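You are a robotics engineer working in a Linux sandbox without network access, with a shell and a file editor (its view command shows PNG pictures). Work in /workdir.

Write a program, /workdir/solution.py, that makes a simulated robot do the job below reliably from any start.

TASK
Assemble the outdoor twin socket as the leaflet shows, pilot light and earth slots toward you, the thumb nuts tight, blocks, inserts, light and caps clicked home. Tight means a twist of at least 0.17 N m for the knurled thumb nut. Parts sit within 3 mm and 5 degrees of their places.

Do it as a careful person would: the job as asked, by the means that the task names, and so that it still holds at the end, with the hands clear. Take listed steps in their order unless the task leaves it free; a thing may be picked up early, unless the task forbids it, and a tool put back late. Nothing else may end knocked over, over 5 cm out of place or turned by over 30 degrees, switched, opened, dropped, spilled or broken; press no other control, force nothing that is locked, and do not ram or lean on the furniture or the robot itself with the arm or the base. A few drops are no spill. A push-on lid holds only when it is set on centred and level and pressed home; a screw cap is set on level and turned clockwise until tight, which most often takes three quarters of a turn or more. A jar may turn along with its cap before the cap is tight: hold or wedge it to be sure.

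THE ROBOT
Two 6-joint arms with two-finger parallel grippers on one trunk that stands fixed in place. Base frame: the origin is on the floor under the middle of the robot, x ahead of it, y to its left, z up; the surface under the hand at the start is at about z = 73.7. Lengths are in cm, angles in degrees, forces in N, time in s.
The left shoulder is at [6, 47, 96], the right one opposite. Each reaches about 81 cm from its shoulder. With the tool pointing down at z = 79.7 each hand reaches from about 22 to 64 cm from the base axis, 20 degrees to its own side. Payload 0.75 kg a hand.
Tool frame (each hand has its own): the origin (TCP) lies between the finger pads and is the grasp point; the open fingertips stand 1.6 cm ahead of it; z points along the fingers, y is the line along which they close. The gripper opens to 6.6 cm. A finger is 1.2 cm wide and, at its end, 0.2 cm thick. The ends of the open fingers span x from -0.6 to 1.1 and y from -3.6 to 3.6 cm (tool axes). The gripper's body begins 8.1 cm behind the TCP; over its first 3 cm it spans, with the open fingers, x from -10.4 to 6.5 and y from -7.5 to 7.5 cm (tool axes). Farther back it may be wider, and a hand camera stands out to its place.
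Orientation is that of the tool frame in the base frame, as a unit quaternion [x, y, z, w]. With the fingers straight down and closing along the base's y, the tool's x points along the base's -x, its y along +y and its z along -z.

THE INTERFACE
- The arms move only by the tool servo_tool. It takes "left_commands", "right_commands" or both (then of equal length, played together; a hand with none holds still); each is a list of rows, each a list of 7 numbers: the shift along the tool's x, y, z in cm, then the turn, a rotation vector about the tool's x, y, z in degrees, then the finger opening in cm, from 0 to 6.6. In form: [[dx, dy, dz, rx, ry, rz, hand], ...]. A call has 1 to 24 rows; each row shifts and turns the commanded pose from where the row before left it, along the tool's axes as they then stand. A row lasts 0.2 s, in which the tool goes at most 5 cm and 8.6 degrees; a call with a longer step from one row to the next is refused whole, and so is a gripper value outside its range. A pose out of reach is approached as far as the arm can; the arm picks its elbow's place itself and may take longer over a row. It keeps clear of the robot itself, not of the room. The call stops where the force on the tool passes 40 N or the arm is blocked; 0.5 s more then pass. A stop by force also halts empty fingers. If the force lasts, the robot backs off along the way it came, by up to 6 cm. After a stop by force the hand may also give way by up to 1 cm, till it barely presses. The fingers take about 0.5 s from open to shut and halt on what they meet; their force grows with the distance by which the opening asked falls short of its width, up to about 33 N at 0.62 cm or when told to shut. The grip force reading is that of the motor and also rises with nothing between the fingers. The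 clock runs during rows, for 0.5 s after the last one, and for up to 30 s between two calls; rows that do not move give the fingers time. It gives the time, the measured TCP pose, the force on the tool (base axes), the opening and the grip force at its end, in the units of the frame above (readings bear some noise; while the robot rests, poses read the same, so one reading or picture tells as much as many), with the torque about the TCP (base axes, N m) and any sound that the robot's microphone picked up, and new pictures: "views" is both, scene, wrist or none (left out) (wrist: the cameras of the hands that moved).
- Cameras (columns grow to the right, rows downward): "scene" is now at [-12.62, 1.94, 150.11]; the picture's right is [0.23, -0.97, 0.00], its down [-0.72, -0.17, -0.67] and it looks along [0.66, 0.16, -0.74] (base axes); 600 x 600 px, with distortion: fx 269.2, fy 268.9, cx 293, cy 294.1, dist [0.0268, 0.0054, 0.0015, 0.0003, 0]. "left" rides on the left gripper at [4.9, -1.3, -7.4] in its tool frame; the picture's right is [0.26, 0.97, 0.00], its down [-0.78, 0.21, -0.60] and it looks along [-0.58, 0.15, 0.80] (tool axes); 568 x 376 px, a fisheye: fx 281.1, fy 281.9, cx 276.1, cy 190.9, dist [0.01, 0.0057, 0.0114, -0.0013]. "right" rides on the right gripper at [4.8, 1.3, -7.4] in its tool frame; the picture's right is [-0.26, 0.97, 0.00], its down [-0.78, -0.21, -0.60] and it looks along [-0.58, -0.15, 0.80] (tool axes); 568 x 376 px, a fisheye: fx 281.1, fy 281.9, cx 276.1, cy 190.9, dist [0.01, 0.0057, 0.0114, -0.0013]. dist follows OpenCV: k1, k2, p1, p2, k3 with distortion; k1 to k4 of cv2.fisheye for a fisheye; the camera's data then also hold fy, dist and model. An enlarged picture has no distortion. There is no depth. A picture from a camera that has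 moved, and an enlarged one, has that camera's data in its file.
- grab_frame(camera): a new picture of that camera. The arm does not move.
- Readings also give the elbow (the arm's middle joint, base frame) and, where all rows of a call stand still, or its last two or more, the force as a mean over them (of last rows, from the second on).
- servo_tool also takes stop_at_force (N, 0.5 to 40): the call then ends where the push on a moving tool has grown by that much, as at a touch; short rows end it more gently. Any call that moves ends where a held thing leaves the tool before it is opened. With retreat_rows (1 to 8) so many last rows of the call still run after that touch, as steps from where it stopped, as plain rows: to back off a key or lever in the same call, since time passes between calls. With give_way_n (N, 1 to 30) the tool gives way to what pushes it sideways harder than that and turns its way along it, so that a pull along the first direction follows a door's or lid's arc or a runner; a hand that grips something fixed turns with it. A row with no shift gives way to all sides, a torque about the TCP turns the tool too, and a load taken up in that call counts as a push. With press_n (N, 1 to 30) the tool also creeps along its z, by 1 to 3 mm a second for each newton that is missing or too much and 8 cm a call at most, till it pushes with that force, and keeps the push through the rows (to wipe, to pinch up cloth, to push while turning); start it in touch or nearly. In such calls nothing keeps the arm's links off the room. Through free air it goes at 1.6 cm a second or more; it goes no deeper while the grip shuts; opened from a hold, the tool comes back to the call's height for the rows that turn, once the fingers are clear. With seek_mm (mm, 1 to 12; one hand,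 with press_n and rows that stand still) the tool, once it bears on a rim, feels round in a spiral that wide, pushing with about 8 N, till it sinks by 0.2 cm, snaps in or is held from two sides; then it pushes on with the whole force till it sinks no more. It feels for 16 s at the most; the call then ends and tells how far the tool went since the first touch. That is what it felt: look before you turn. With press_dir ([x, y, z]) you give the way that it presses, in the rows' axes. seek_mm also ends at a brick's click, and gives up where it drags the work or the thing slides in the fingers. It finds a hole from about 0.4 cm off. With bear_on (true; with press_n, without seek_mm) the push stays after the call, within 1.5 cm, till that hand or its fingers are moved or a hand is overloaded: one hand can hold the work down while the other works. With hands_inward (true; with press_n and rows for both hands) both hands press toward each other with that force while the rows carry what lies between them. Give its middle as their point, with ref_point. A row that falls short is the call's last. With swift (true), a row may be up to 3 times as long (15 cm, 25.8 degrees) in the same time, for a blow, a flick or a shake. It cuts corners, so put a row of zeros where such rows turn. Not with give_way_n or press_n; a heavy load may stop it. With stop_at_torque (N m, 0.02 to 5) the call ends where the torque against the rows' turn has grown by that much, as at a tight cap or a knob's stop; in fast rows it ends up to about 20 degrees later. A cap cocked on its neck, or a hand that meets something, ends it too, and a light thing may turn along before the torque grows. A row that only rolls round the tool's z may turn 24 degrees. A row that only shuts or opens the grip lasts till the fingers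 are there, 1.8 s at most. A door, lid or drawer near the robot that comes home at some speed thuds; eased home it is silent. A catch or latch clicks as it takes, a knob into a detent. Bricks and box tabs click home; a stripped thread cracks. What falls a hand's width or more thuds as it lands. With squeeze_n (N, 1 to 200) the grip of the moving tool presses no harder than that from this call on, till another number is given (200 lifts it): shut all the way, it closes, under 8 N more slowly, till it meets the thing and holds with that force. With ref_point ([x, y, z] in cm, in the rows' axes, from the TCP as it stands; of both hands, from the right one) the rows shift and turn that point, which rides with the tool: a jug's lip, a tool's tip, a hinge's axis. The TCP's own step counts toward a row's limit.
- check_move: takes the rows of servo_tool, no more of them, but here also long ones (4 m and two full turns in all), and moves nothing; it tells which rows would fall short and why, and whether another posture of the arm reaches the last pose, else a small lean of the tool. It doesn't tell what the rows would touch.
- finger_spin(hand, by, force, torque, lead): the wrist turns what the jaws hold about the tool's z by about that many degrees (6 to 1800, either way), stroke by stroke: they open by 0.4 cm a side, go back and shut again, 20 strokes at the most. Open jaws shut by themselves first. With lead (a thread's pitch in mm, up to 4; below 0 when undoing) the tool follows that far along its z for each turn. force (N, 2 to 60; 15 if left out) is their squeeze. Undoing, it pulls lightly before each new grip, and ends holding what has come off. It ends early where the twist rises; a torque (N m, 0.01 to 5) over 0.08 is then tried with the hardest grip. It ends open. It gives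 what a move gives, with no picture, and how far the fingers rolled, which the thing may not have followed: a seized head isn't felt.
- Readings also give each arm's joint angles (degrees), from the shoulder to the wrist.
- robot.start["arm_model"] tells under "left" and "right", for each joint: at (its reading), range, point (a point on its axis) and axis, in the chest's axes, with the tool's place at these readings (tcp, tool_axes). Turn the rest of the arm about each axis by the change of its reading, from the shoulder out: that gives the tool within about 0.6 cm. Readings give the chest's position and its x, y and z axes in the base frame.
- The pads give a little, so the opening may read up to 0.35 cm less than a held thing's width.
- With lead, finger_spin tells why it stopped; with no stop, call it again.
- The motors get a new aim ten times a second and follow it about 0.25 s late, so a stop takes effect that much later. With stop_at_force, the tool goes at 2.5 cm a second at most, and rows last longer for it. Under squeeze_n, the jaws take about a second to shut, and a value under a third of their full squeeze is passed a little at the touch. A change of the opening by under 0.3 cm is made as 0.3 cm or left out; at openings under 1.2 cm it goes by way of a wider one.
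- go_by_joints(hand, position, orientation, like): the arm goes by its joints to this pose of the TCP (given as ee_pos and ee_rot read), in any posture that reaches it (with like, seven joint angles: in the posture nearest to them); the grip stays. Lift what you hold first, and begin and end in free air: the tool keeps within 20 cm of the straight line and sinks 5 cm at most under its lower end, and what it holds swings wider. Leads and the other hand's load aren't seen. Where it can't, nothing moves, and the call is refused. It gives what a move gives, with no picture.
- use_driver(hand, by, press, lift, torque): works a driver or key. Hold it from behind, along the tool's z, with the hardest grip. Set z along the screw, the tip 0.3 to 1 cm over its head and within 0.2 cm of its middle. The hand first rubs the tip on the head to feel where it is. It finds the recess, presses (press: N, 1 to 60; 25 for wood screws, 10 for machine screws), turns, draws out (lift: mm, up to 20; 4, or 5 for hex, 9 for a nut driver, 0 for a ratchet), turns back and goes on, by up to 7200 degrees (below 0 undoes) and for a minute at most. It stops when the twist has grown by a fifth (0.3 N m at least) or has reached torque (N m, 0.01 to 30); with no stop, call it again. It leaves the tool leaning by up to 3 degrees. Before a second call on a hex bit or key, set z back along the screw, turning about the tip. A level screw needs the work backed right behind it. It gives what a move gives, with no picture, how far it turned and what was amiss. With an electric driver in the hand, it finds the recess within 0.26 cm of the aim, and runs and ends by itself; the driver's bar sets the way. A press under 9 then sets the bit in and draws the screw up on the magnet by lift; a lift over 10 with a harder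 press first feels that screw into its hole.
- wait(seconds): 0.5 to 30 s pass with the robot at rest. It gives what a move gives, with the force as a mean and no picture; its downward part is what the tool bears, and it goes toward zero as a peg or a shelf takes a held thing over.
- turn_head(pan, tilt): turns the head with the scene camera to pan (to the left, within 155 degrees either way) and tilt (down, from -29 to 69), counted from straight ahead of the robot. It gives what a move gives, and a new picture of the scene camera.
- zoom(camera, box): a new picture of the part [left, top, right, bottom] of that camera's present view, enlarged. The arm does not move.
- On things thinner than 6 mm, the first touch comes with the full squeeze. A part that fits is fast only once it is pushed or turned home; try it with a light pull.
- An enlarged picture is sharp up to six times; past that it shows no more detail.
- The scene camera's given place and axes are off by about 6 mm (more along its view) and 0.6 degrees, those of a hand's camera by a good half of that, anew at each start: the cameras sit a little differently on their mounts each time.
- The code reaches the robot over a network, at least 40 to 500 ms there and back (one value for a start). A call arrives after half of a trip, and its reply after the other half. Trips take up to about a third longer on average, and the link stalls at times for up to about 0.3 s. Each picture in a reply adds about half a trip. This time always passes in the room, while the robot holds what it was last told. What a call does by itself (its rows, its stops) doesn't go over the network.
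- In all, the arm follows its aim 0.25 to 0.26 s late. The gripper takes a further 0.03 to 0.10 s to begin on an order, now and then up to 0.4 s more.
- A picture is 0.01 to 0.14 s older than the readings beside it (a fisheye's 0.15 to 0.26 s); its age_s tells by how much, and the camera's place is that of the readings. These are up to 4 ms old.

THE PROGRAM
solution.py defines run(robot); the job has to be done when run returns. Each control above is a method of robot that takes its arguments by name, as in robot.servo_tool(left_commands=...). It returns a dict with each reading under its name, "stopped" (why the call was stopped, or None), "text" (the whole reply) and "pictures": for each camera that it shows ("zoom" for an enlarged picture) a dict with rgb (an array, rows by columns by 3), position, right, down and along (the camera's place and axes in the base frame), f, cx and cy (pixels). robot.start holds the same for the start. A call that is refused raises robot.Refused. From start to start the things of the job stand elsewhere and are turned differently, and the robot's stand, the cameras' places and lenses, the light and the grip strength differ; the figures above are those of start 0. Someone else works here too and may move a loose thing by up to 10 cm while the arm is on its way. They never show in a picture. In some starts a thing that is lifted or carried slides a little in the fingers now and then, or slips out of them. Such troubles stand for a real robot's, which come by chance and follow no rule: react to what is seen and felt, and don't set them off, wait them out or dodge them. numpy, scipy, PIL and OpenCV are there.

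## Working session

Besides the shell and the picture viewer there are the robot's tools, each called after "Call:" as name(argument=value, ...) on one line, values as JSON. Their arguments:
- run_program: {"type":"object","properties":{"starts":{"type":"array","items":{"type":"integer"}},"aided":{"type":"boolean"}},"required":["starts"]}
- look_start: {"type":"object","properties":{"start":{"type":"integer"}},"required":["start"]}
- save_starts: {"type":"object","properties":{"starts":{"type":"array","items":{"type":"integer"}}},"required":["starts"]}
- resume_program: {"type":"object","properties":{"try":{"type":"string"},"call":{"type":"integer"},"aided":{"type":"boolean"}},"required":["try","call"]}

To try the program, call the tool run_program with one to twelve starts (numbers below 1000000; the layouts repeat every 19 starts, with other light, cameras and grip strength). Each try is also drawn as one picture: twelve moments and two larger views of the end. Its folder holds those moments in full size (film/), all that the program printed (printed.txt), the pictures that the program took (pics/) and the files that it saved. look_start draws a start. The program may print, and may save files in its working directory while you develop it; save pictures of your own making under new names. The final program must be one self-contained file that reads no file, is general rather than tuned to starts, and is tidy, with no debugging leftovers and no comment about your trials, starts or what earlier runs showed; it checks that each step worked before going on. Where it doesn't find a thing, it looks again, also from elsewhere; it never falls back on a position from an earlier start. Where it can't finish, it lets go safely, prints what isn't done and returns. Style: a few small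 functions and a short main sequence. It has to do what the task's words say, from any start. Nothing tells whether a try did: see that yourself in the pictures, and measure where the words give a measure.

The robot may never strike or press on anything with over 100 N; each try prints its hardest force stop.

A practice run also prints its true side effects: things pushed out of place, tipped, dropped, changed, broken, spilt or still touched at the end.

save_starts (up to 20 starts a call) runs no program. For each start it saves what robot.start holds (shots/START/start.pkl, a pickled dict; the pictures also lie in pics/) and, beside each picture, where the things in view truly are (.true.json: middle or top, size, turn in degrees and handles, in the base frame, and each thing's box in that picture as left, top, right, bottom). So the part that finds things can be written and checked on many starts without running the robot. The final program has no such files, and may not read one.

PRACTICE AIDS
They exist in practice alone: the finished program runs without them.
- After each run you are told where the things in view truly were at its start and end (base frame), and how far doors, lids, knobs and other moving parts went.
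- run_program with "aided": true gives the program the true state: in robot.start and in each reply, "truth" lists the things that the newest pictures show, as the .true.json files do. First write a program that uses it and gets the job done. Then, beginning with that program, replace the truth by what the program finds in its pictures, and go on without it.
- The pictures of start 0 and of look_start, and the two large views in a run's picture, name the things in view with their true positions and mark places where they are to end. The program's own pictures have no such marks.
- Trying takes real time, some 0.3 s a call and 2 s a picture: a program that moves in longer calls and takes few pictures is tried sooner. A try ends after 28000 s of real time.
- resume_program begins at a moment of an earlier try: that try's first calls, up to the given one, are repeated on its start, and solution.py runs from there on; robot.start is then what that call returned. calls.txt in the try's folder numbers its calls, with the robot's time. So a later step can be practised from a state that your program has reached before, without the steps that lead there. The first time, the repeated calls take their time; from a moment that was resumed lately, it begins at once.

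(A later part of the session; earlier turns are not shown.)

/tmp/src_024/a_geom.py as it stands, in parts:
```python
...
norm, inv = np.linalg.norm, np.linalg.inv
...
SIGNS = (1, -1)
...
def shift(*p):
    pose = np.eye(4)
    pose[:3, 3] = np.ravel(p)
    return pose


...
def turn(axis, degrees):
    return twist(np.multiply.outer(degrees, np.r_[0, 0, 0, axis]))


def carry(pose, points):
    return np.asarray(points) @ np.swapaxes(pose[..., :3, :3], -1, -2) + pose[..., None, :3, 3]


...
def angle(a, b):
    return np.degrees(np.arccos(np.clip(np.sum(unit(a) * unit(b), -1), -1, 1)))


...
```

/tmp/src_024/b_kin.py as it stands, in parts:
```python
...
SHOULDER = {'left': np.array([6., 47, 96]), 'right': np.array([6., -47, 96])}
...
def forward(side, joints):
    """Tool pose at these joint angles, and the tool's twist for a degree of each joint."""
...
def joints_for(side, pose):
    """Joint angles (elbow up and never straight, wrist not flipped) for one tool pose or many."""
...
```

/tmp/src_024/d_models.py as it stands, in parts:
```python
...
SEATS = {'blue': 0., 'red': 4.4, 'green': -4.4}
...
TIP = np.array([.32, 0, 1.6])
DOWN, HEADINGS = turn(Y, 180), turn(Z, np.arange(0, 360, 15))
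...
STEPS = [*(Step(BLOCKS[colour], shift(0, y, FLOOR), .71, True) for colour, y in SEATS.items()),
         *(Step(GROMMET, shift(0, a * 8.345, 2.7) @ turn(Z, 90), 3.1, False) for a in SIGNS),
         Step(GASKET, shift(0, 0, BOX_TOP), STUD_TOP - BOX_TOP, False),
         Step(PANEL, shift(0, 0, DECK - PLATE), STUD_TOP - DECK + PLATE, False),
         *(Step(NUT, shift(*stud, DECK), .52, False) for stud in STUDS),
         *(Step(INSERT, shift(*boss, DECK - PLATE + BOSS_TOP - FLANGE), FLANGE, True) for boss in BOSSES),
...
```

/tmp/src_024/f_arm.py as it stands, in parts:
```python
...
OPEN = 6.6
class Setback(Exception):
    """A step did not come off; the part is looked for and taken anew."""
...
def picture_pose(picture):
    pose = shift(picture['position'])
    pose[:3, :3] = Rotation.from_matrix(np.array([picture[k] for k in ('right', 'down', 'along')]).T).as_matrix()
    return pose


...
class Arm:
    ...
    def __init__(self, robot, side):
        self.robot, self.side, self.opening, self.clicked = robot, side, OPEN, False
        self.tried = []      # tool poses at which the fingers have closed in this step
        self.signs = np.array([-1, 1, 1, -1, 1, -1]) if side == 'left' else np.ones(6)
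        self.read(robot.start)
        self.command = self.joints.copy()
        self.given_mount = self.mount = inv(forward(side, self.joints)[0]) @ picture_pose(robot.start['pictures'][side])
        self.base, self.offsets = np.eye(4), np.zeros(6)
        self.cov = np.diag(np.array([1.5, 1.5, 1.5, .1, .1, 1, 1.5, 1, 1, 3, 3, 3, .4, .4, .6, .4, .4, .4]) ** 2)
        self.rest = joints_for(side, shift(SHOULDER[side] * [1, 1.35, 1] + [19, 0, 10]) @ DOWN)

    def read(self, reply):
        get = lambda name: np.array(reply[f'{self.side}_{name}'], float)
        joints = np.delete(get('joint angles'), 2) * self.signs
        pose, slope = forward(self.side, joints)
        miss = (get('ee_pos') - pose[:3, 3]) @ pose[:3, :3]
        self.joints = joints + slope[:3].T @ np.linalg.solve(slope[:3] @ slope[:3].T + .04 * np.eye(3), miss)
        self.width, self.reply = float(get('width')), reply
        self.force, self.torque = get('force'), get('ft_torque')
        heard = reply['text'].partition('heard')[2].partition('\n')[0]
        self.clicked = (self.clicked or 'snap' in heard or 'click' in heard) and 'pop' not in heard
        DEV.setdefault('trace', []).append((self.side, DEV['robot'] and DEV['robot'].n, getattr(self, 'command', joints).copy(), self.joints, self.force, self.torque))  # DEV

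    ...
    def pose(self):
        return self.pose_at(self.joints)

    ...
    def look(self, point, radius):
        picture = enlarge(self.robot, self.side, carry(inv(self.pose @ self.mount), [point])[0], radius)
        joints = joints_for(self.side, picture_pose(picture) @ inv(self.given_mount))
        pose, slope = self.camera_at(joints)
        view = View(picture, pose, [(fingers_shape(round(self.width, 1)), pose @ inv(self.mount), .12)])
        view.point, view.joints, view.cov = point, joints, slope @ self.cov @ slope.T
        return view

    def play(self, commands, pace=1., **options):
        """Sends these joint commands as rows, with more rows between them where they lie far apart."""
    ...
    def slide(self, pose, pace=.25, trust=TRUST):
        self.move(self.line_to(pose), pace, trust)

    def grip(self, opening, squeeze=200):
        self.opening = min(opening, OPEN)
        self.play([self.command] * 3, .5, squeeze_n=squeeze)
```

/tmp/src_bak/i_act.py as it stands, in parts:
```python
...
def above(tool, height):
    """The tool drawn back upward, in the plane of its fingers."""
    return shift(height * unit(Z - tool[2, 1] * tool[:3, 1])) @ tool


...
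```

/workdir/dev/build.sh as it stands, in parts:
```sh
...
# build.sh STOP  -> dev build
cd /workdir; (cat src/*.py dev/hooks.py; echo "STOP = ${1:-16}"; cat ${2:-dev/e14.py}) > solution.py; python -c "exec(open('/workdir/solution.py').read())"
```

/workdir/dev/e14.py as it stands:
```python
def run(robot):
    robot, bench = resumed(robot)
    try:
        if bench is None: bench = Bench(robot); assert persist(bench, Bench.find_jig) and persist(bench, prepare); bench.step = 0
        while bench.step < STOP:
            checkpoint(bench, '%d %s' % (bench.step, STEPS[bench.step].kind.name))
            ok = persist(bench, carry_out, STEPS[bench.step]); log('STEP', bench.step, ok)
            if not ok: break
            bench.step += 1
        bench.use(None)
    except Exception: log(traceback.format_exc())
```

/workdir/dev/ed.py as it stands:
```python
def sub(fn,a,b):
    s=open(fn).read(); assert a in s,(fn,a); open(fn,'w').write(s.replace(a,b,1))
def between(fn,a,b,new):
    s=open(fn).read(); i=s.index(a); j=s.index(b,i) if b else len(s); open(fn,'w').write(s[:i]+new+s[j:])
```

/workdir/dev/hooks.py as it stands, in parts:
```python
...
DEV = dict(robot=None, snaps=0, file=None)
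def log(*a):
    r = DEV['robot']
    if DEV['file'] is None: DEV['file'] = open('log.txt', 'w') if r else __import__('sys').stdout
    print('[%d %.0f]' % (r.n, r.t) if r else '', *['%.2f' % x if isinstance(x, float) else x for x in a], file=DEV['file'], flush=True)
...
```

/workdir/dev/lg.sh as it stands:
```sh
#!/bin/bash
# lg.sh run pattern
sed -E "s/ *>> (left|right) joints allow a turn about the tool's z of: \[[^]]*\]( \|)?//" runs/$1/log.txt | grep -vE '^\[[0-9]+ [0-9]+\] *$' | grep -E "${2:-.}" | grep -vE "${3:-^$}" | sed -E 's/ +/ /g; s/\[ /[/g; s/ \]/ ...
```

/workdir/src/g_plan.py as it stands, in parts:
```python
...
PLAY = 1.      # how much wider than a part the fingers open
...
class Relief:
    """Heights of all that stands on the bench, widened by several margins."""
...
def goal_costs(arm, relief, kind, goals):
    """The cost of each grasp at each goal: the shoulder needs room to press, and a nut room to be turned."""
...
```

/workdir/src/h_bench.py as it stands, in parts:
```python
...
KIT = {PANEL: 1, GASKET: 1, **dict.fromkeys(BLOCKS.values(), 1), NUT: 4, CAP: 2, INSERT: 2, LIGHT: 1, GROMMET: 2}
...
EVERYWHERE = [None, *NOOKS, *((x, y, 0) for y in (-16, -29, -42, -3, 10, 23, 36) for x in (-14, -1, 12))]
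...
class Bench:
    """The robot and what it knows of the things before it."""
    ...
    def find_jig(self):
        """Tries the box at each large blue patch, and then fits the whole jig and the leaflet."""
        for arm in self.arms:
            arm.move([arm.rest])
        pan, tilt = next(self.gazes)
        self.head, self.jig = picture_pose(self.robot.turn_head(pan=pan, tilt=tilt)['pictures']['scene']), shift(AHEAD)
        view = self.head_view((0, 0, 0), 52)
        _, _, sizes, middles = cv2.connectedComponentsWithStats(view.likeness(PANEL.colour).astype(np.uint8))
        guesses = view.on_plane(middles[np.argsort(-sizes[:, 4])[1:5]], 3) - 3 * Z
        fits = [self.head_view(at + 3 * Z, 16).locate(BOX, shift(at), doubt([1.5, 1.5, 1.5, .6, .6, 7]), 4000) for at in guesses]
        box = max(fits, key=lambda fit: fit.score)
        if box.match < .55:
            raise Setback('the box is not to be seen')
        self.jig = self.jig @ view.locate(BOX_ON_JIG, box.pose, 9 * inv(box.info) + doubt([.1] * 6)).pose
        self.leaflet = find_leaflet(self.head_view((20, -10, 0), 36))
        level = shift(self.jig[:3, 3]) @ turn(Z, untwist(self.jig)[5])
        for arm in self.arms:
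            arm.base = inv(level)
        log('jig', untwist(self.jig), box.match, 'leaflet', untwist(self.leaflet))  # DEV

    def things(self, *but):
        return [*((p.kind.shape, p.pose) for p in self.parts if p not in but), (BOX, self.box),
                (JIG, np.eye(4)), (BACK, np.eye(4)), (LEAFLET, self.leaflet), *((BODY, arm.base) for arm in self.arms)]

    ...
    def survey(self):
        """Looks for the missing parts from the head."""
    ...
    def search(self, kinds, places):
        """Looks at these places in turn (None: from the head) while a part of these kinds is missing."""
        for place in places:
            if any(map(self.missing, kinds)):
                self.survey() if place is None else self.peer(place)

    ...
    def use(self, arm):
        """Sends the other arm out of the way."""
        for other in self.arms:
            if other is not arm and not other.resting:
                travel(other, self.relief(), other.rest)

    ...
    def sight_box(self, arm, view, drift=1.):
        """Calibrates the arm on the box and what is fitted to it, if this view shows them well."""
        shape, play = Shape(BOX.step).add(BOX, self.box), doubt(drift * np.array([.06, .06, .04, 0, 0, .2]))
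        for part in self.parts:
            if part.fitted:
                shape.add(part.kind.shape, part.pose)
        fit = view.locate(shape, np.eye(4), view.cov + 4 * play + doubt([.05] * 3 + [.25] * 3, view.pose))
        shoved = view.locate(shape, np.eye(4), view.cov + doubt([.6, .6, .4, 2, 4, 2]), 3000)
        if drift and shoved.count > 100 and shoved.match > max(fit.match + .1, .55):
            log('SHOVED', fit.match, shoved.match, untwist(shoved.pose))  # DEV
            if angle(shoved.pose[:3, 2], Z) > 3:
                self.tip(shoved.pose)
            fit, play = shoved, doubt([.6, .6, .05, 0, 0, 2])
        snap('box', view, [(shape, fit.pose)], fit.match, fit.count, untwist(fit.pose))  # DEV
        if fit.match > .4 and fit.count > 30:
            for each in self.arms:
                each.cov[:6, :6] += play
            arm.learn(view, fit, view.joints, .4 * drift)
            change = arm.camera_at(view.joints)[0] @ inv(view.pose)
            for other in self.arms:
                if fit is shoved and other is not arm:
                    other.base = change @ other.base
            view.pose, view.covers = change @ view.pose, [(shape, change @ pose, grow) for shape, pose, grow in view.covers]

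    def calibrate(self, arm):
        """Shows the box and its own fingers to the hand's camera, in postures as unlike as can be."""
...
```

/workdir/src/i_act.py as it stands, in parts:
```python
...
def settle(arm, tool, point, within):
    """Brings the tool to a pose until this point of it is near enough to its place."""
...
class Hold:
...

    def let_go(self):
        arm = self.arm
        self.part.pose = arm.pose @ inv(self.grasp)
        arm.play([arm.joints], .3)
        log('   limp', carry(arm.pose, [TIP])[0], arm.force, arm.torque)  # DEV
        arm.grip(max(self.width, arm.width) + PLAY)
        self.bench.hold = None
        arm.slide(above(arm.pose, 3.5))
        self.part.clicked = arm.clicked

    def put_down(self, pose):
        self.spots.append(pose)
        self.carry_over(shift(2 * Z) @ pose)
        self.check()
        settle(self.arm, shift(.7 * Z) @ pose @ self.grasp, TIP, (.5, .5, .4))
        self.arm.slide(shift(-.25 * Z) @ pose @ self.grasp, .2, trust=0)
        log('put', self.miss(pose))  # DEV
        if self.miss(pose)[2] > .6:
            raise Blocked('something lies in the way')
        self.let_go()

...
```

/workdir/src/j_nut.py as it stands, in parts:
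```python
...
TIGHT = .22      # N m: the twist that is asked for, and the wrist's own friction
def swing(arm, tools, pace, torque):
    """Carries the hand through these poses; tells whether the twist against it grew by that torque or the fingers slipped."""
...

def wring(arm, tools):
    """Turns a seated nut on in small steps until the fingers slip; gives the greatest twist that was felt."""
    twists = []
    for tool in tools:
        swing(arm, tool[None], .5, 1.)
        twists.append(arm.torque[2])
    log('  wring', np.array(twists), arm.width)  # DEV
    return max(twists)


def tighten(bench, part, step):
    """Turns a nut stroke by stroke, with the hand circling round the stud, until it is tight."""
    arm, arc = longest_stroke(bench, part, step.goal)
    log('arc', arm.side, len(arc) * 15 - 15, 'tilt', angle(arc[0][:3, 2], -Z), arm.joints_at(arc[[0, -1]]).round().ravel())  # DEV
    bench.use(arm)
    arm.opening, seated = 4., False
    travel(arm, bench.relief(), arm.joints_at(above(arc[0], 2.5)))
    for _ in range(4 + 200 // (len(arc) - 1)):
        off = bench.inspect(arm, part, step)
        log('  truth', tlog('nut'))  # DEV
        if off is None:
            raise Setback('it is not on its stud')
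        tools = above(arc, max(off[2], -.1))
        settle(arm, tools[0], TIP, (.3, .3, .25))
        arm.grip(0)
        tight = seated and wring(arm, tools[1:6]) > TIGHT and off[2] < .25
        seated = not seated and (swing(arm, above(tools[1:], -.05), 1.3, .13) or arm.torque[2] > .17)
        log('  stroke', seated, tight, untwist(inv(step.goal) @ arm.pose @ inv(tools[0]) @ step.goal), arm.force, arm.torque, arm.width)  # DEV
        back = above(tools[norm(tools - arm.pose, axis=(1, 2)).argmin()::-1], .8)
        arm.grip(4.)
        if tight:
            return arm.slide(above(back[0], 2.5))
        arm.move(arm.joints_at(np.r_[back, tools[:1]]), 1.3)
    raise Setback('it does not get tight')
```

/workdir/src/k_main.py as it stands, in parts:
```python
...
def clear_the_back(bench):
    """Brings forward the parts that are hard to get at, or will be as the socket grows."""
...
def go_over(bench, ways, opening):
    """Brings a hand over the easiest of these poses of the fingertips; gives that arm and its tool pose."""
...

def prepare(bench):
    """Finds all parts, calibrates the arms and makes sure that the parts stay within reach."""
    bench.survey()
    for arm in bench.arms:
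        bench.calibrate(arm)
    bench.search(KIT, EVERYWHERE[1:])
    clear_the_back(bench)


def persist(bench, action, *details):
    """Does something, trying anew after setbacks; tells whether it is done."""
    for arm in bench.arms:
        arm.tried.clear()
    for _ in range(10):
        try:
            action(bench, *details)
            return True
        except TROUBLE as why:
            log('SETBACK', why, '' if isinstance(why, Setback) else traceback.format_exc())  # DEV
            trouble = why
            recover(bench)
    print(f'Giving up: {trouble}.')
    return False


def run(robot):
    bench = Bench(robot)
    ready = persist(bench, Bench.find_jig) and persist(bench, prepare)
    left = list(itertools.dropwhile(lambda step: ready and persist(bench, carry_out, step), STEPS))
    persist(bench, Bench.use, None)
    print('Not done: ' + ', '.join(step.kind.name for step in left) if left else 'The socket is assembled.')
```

```bash
cd /workdir; cat > /tmp/e.py <<'E'
exec(open('/workdir/dev/ed.py').read())
f='src/k_main.py'
between(f,'def prepare(','def persist(','''def too_far(bench):
    """Whether the arms hardly get down to one of the seats in the box."""
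    for k, step in enumerate(STEPS[:len(SEATS)]):
        relief = Relief(bench.things() + [(done.kind.shape, done.goal) for done in STEPS[:k]])
        log('seat costs', [goal_costs(arm, relief, step.kind, step.goal[None]).min().round(1) for arm in bench.arms])  # DEV
        if all(goal_costs(arm, relief, step.kind, step.goal[None]).min() > 7 for arm in bench.arms):
            return True
    return False


def draw_nearer(bench):
    """Takes the mat by one of the box's end stops and draws it about 3 cm toward the robot."""
    ways = turn(X, np.arange(-60, 61, 4))[:, None] @ turn(Z, [90, 270])
    arm, tool = go_over(bench, np.array([shift(0, a * 9.3, .3) @ ways for a in SIGNS]), 6.)
    bench.sight_box(arm, arm.look(carry(tool, [TIP])[0], 10))
    settle(arm, tool, TIP, (.25, .25, .2))
    arm.grip(0)
    if abs(arm.width - 5) > .4:
        raise Setback('the fingers have missed the stop')
    with contextlib.suppress(Setback):
        arm.slide(shift(-5 * X) @ tool, .1, trust=0)
    log('drawn', (arm.pose - tool)[:3, 3], arm.force)  # DEV
    arm.release(6.)
    bench.use(None)


def get_bearings(bench):
    """Finds the parts that the head sees, and calibrates the arms."""
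    bench.survey()
    for arm in bench.arms:
        bench.calibrate(arm)


def prepare(bench):
    """Finds the other parts, and makes sure that all stay within reach."""
    bench.search(KIT, EVERYWHERE[1:])
    clear_the_back(bench)


''')
between(f,'def run(',None,'''def get_ready(bench):
    actions = [Bench.find_jig, get_bearings]
    if not all(persist(bench, action) for action in actions):
        return False
    return all(persist(bench, action) for action in [draw_nearer, *actions] * too_far(bench) + [prepare])


def run(robot):
    bench = Bench(robot)
    ready = get_ready(bench)
    left = list(itertools.dropwhile(lambda step: ready and persist(bench, carry_out, step), STEPS))
    persist(bench, Bench.use, None)
    print('Not done: ' + ', '.join(step.kind.name for step in left) if left else 'The socket is assembled.')
''')
sub('dev/e14.py','persist(bench, Bench.find_jig) and persist(bench, prepare)','get_ready(bench)')
f='src/f_arm.py'
between(f,'        self.given_mount = self.mount = ','    def read(','''        self.given_mount = inv(forward(side, self.joints)[0]) @ picture_pose(robot.start['pictures'][side])
        self.rest = joints_for(side, shift(SHOULDER[side] * [1, 1.35, 1] + [19, 0, 10]) @ DOWN)
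        self.set_base(np.eye(4))

    def set_base(self, base):
        """Begins the calibration anew, from this guess of the robot's base in the frame of the jig."""
        self.base, self.offsets, self.mount = base, np.zeros(6), self.given_mount
        self.cov = np.diag(np.array([1.5, 1.5, 1.5, .1, .1, 1, 1.5, 1, 1, 3, 3, 3, .4, .4, .6, .4, .4, .4]) ** 2)

''')
s=open(f).read(); s+='''
    def release(self, opening):
        """Stops pushing, opens the fingers and draws them up."""
        self.play([self.joints], .3)
        log('   limp', carry(self.pose, [TIP])[0], self.force, self.torque)  # DEV
        self.grip(opening)
        self.slide(above(self.pose, 3.5))
'''; open(f,'w').write(s)
sub(f,'''    def grip(self, opening, squeeze=200):
        self.opening = min(opening, OPEN)
        self.play([self.command] * 3, .5, squeeze_n=squeeze)''','''    def grip(self, opening):
        self.opening = min(opening, OPEN)
        self.play([self.command] * 3, .5, squeeze_n=200)''')
sub('src/h_bench.py','            arm.base = inv(level)\n','            arm.set_base(inv(level))\n        self.parts = []\n')
between('src/i_act.py','    def let_go(','    def put_down(','''    def let_go(self):
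        arm = self.arm
        self.part.pose, self.bench.hold = arm.pose @ inv(self.grasp), None
        arm.release(max(self.width, arm.width) + PLAY)
        self.part.clicked = arm.clicked

''')
f='src/j_nut.py'
between(f,'def wring(','def tighten(','''def wring(arm, tools):
    """Turns a seated nut on in small steps until it is well tight or the fingers slide off; gives the greatest twist felt."""
    twists = []
    for tool in tools:
        slid = swing(arm, tool[None], .5, 1.)
        twists.append(arm.torque[2])
        if slid or twists[-1] > 1.3 * TIGHT:
            break
    log('  wring', np.array(twists), arm.width)  # DEV
    return max(twists)


''')
sub(f,'''        arm.grip(4.)
''','''        if arm.width < 1.5:      # the fingers have shut beside the nut, and would shove it as they open
            arm.slide(above(arm.pose, 1.5))
        arm.grip(4.)
''')
sub('src/h_bench.py','if angle(shoved.pose[:3, 2], Z) > 3:','if angle(shoved.pose[:3, 2], Z) > (1.5 if angle(self.box[:3, 2], Z) > 1 else 3):')
E
python /tmp/e.py; grep -n 'squeeze' src/*.py; dev/lg.sh 025_start110 . 'settle|truth|stroke' | awk -F'[][ ]' '$2>=545 && $2<=725' | sed -E 's/T \[.* P/P/' | cut -c1-150
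```

```text
src/f_arm.py:158:        self.play([self.command] * 3, .5, squeeze_n=200)
[549 1202] wring [0.32 0.15 0.31 0.15 0.32] 2.05
[551 1207] STEP 8 True
[551 1207] CHECKPOINT 9 nut cpu 137
[555 1214] #179_examine nut tilt 86 [0.13 0.6 -0. 0.33 -0.05 0.29]
[555 1214] plan right cost 28.7 take 7.8 w 2.20 tilt 44 skew [-0. -0. -0.] [37. 45. 95. -30. 78. -27.]
[558 1223] #180_pick 0.21 77 [-1.25 0.15 -0.34 0.01 -2.39 -0.14]
[558 1223] SETBACK it is not where it was 
[569 1234] GONE nut [-6.2 -35.98 0.08] False
[571 1244] #181_peer [-6.2 -35.98 0.08]
[581 1250] found nut [-11.35 -27.14 0.64] tilt 0 score 0.50
[581 1250] GONE nut [-2.52 -36.45 0.] False
[583 1264] #182_peer [-2.52 -36.45 0.]
[595 1285] found nut [9.25 -8.57 0.58] tilt 0 score 0.47
[595 1285] #183_peer (11, -5, 0)
[599 1293] #184_examine nut tilt 0 [0.41 0.75 0.21 0.57 0.2 0.46]
[599 1293] plan right cost 17.3 take 2.3 w 2.20 tilt 30 skew [-0. 0. -0.] [27. 63. 48. 31. 56. 110.]
[604 1311] #185_pick 0.86 82 [-0.03 -0.05 -0.11 0.05 0.05 0.01]
[607 1316] gripped 2.08 of 2.20 force 32.10 off [0.05 -0. -0.02 0. -0.02 0.]
[609 1318] #186_held 0.84 [0.09 -0.02 -0.01 -0.18 0.59 -0.1] n 60 w 2.08 
[609 1318] place 91 24 14.99 [-15. -9.99 0. -0. -0. -150.] [64. 56. 63. -22. 84. -41.]
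[614 1330] #187_held 0.84 [0. 0. 0.01 -0.03 0.71 -0.01] n 60 w 2.08 
[616 1334] put [0.13 0.04 -0.15]
[617 1335] limp [-14.9 -9.88 0.45] [0.2 0.1 0.] [0.06 0.03 -0.02]
[623 1344] #188_examine nut tilt 0 [0.4 0.74 0.19 0.45 0.18 0.54]
[623 1344] plan left cost 12.8 take 1.5 w 2.20 tilt 30 skew [0. -0. -0.] [-64. 49. 76. 13. 28. -25.]
[628 1364] #189_pick 0.80 105 [-0.35 0.06 0.01 -0.14 0.12 0.02]
[632 1371] gripped 2.05 of 2.20 force 31.50 off [-0.2 0. -0.06 -0. -0.31 0.]
[634 1373] #190_held 0.75 [-0.05 0. -0.04 -0.03 0.47 0.03] n 75 w 2.05 
[634 1373] place 18 24 11.32 [4.1 7.6 7.1 -0. -0. -90.] [-46. 52. 55. 26. 59. -67.]
[635 1376] >> heard: thud | stopped in row 6 (left hand): the held thing left the tool; the commanded pose is now the measured one
[635 1376] SETBACK stopped in row 6 (left hand): the held thing left the tool; the commanded pose is now the measured one 
[636 1377] limp [-0.89 1.49 12.46] [-0.2 0.1 -0.5] [-0.04 0. -0.03]
[653 1405] #191_box 0.62 717 [0.1 -0.02 0.04 -0.1 0.09 -0.59]
[653 1405] #192_inspect nut 0.37 104 -0.14 [-4.94 -6.28 5.17 -0.74 1.57 -4.68]
[655 1408] found nut [-3.97 7.88 8.97] tilt 9 score 0.15
[655 1408] #193_peer [-1.02 1.5 12.39]
[655 1408] SETBACK it is not where it was 
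[670 1434] #194_box 0.58 363 [0.09 -0.08 -0.05 -0.12 -0.24 0.02]
[670 1434] #195_inspect nut 0.62 93 0.22 [-8.43 0.11 0.27 2.19 3.05 -0.22]
[673 1439] #196_examine nut tilt 89 [0.25 0.67 0.17 0.61 0.06 0.48]
[673 1439] plan left cost 16.9 take 1.1 w 2.20 tilt 5 skew [0. -0. 0.] [-43. 50. 52. 1. 82. 53.]
[677 1447] #197_pick 0.28 69 [-0.17 0.22 1.27 -6.28 0.06 0.02]
[677 1447] SETBACK it is not where it was 
[688 1459] GONE nut [-4.73 9.3 8.39] False
[691 1471] #198_peer [-4.73 9.3 8.39]
[702 1480] found nut [-6.19 -3.63 0.65] tilt 0 score 0.48
[706 1498] #199_examine nut tilt 0 [0.36 0.67 0.15 0.4 0.06 0.46]
[706 1498] plan left cost 17.4 take 7.4 w 2.20 tilt 30 skew [-4. 0. -6.] [-56. 52. 71. 22. 34. -44.]
[713 1522] #200_pick 0.67 104 [0.17 0.16 0.04 0.1 -0.19 0.]
[716 1527] gripped 2.05 of 2.20 force 32.10 off [-0.07 -0. 0. -0. 0.06 -0.]
[718 1529] #201_held 0.64 [0.01 -0.02 -0.13 0.7 2.16 -0.42] n 76 w 2.05 
[718 1529] place 3 24 10.07 [4.1 7.6 7.1 0. 0. 45.] [-46. 53. 54. 28. 59. -67.]
[722 1536] #202_held 0.73 [0.01 -0.02 -0.02 -0.2 0.18 0.08] n 76 w 2.05 
[722 1536] #203_box 0.71 182 [-0.02 0.07 0.11 -0.12 -0.55 -0.11]
[725 1542] peck [0.06 -0.02 -0.05] [0.19 -0.02 0.35] [-7.5 5.6 5.6]
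```

```bash
cd /workdir && wc -l src/*.py dev/*.py && cat dev/build.sh dev/e14.py dev/hooks.py dev/sum.sh
```

```text
   160 src/a_geom.py
    31 src/b_kin.py
   186 src/c_view.py
   258 src/d_models.py
   134 src/e_find.py
   165 src/f_arm.py
   207 src/g_plan.py
   262 src/h_bench.py
   165 src/i_act.py
    96 src/j_nut.py
   232 src/k_main.py
    20 dev/e1.py
    99 dev/e10.py
    22 dev/e11.py
    27 dev/e12.py
    31 dev/e13.py
    11 dev/e14.py
    20 dev/e15.py
    32 dev/e2.py
    10 dev/e3.py
    33 dev/e4.py
    69 dev/e5.py
    18 dev/e6.py
    42 dev/e7.py
    29 dev/e8.py
    33 dev/e9.py
     4 dev/ed.py
     3 dev/env.py
    82 dev/fitparts.py
    69 dev/hooks.py
    77 dev/lib0.py
    17 dev/mont.py
     7 dev/t_23.py
    24 dev/t_assy.py
    18 dev/t_assy2.py
    22 dev/t_col.py
     9 dev/t_drift.py
     9 dev/t_far.py
    55 dev/t_filter.py
    19 dev/t_held.py
    15 dev/t_mc.py
    31 dev/t_plan.py
    17 dev/t_replay.py
    13 dev/t_resurvey.py
     9 dev/t_shove.py
    20 dev/t_stock.py
    27 dev/t_survey.py
   118 dev/tools.py
  3057 total
#!/bin/bash
# build.sh STOP  -> dev build
cd /workdir; (cat src/*.py dev/hooks.py; echo "STOP = ${1:-16}"; cat ${2:-dev/e14.py}) > solution.py; python -c "exec(open('/workdir/solution.py').read())"
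def run(robot):
    robot, bench = resumed(robot)
    try:
        if bench is None: bench = Bench(robot); assert get_ready(bench); bench.step = 0
        while bench.step < STOP:
            checkpoint(bench, '%d %s' % (bench.step, STEPS[bench.step].kind.name))
            ok = persist(bench, carry_out, STEPS[bench.step]); log('STEP', bench.step, ok)
            if not ok: break
            bench.step += 1
        bench.use(None)
    except Exception: log(traceback.format_exc())


# ================================================================ development only
import pickle, time, copy, traceback
np.set_printoptions(precision=2, suppress=True, linewidth=220)
class Counted:
    def __init__(s, robot): s.r, s.n, s.t, s.start, s.Refused = robot, 0, 0., robot.start, robot.Refused
    def __getattr__(s, name):
        def call(**k):
            s.n += 1
            r = getattr(s.r, name)(**k); s.t = r.get('time', s.t)
            if r.get('truth'): DEV['truth'] = r['truth']['things'] if isinstance(r['truth'], dict) else r['truth']
            extra = [l for l in r['text'].split('\n') if l.strip() and not l.strip().startswith(('time', 'left_', 'right_', 'chest', 'head pan', 'left joints', 'right joints', 'stops so far'))]
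            if extra and name not in ('zoom', 'turn_head'): log('  >>', ' | '.join(extra)[:300])
            return r
        return call
DEV = dict(robot=None, snaps=0, file=None)
def log(*a):
    r = DEV['robot']
    if DEV['file'] is None: DEV['file'] = open('log.txt', 'w') if r else __import__('sys').stdout
    print('[%d %.0f]' % (r.n, r.t) if r else '', *['%.2f' % x if isinstance(x, float) else x for x in a], file=DEV['file'], flush=True)
def tlog(name):
    tr = DEV.get('truth') or []
    for t in tr:
        if 'panel' in t['name']: DEV['panel'] = t
    p = DEV.get('panel')
    if not p: return ''
    P = shift(*p['centre'][:2], p['foot_top_z'][0] + .6) @ turn(Z, p['yaw'] % 180 - 90)
    rel = [(carry(inv(P), [t['centre']])[0].round(2), t['yaw'], t['tilt']) for t in tr if name in t['name']]
    return 'T %s P %s %s %s' % (' '.join('%s %s %s' % r for r in rel if r[0][2] > -2), p['centre'], p['yaw'], p['tilt'])
def snap(name, view, items, *text):
    DEV['snaps'] += 1; n = '%03d_%s' % (DEV['snaps'], name); log('   #' + n, *text); os.makedirs('snaps', exist_ok=True)
    im = (255 * (view.rgb[..., ::-1] / 255.) ** .7).astype('u1').copy()
    for k, (s, p) in enumerate(items):
        for u in view.project(carry(p, view.visible(s, p)[0])):
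            cv2.circle(im, tuple(int(x) for x in u * 16), 13, [(0, 255, 0), (255, 0, 255), (0, 255, 255)][k % 3], -1, cv2.LINE_AA, 4)
    cv2.imwrite('snaps/%s.jpg' % n, im, [cv2.IMWRITE_JPEG_QUALITY, 88])
    with open('snaps/%s.pkl' % n, 'wb') as f:
        Saver(f).dump(dict(jpg=cv2.imencode('.jpg', view.rgb[..., ::-1], [cv2.IMWRITE_JPEG_QUALITY, 97, cv2.IMWRITE_JPEG_SAMPLING_FACTOR, cv2.IMWRITE_JPEG_SAMPLING_FACTOR_444])[1], f=view.f, cx=view.centre[0] + .5, cy=view.centre[1] + .5, pose=view.pose, covers=view.covers, items=items, explained=np.packbits(view.explained)))
def _named():
    kinds = [*BLOCKS.values(), GROMMET, GASKET, PANEL, NUT, INSERT, LIGHT, CAP]
    return {**{k.name: k for k in kinds}, **{k.name + '.shape': k.shape for k in kinds}, 'robot': DEV['robot'],
            **{k: globals()[k] for k in 'BODY BOX JIG BACK LEAFLET Shape Arm Bench Part View Fit Hold'.split()}}
class Saver(pickle.Pickler):
    def persistent_id(s, o):
        if not hasattr(s, 'ids'): s.ids = {id(v): k for k, v in _named().items() if v is not None}
        return s.ids.get(id(o))
class Loader(pickle.Unpickler):
    def persistent_load(s, k): return _named()[k]
def checkpoint(bench, name):
    r = DEV['robot']; log('CHECKPOINT', name, 'cpu %.0f' % time.process_time()); os.makedirs('state', exist_ok=True)
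    lens = {c: {**p, 'rgb': np.zeros(p['rgb'].shape[:2] + (0,))} for c, p in r.start['pictures'].items()}
    with open('state/%d.pkl' % r.n, 'wb') as f: Saver(f).dump((bench, lens, r.n, r.t))
def resumed(robot):
    """The state saved at the moment that this try resumes, if any."""
    DEV['robot'] = robot = Counted(robot)
    if robot.start['time'] < 1: return robot, None
    import glob
    best = None
    for fn in sorted(glob.glob('/workdir/runs/*/state/*.pkl'), reverse=True)[:600]:
        try: bench, lens, n, t = Loader(open(fn, 'rb')).load()
        except Exception: continue
        d = abs(t - robot.start['time']) / 30 + sum(norm(np.array(a.reply[a.side + '_joint angles']) - robot.start[a.side + '_joint angles']) for a in bench.arms)
        if best is None or d < best[0]: best = d, fn, bench, lens, n
    robot.start = {**robot.start, 'pictures': best[3]}; robot.n = best[4]; log('RESUMED', best[:2])
    return robot, best[2]
def loadsnap(fn):
    d = Loader(open(fn, 'rb')).load(); d['rgb'] = cv2.imdecode(d['jpg'], 1)[..., ::-1].copy(); v = View(d, d['pose'], d['covers'])
    v.explained = np.unpackbits(d['explained']).reshape(v.explained.shape); return v, d['items']
#!/bin/bash
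for r in runs/$1*; do n=${r#runs/}; echo "== $n snaps $(grep -c 'heard: snap' $r/log.txt) pecks $(grep -c ' peck ' $r/log.txt) grips $(grep -c gripped $r/log.txt) strokes $(grep -c ' stroke ' $r/log.txt) $(grep CHECKPOINT $r/log.txt | tail -1)"
dev/lg.sh $n 'SETBACK|GONE|SHOVED|SLID|heard|Trace|Error|make room|>>' 'heard: snap$' | cut -c1-150
echo "   wring: $(grep wring $r/log.txt | sed -E 's/.*wring \[([^]]*)\].*/\1/' | awk '{m=0;for(i=1;i<=NF;i++)if($i>m)m=$i; printf "%s ",m}')  click N: $(grep -A1 'heard: snap' $r/log.txt | grep push | sed -E 's/.*\[([^]]*)\].*/\1/' | awk '{printf "%.0f ",$3}')"; done
```

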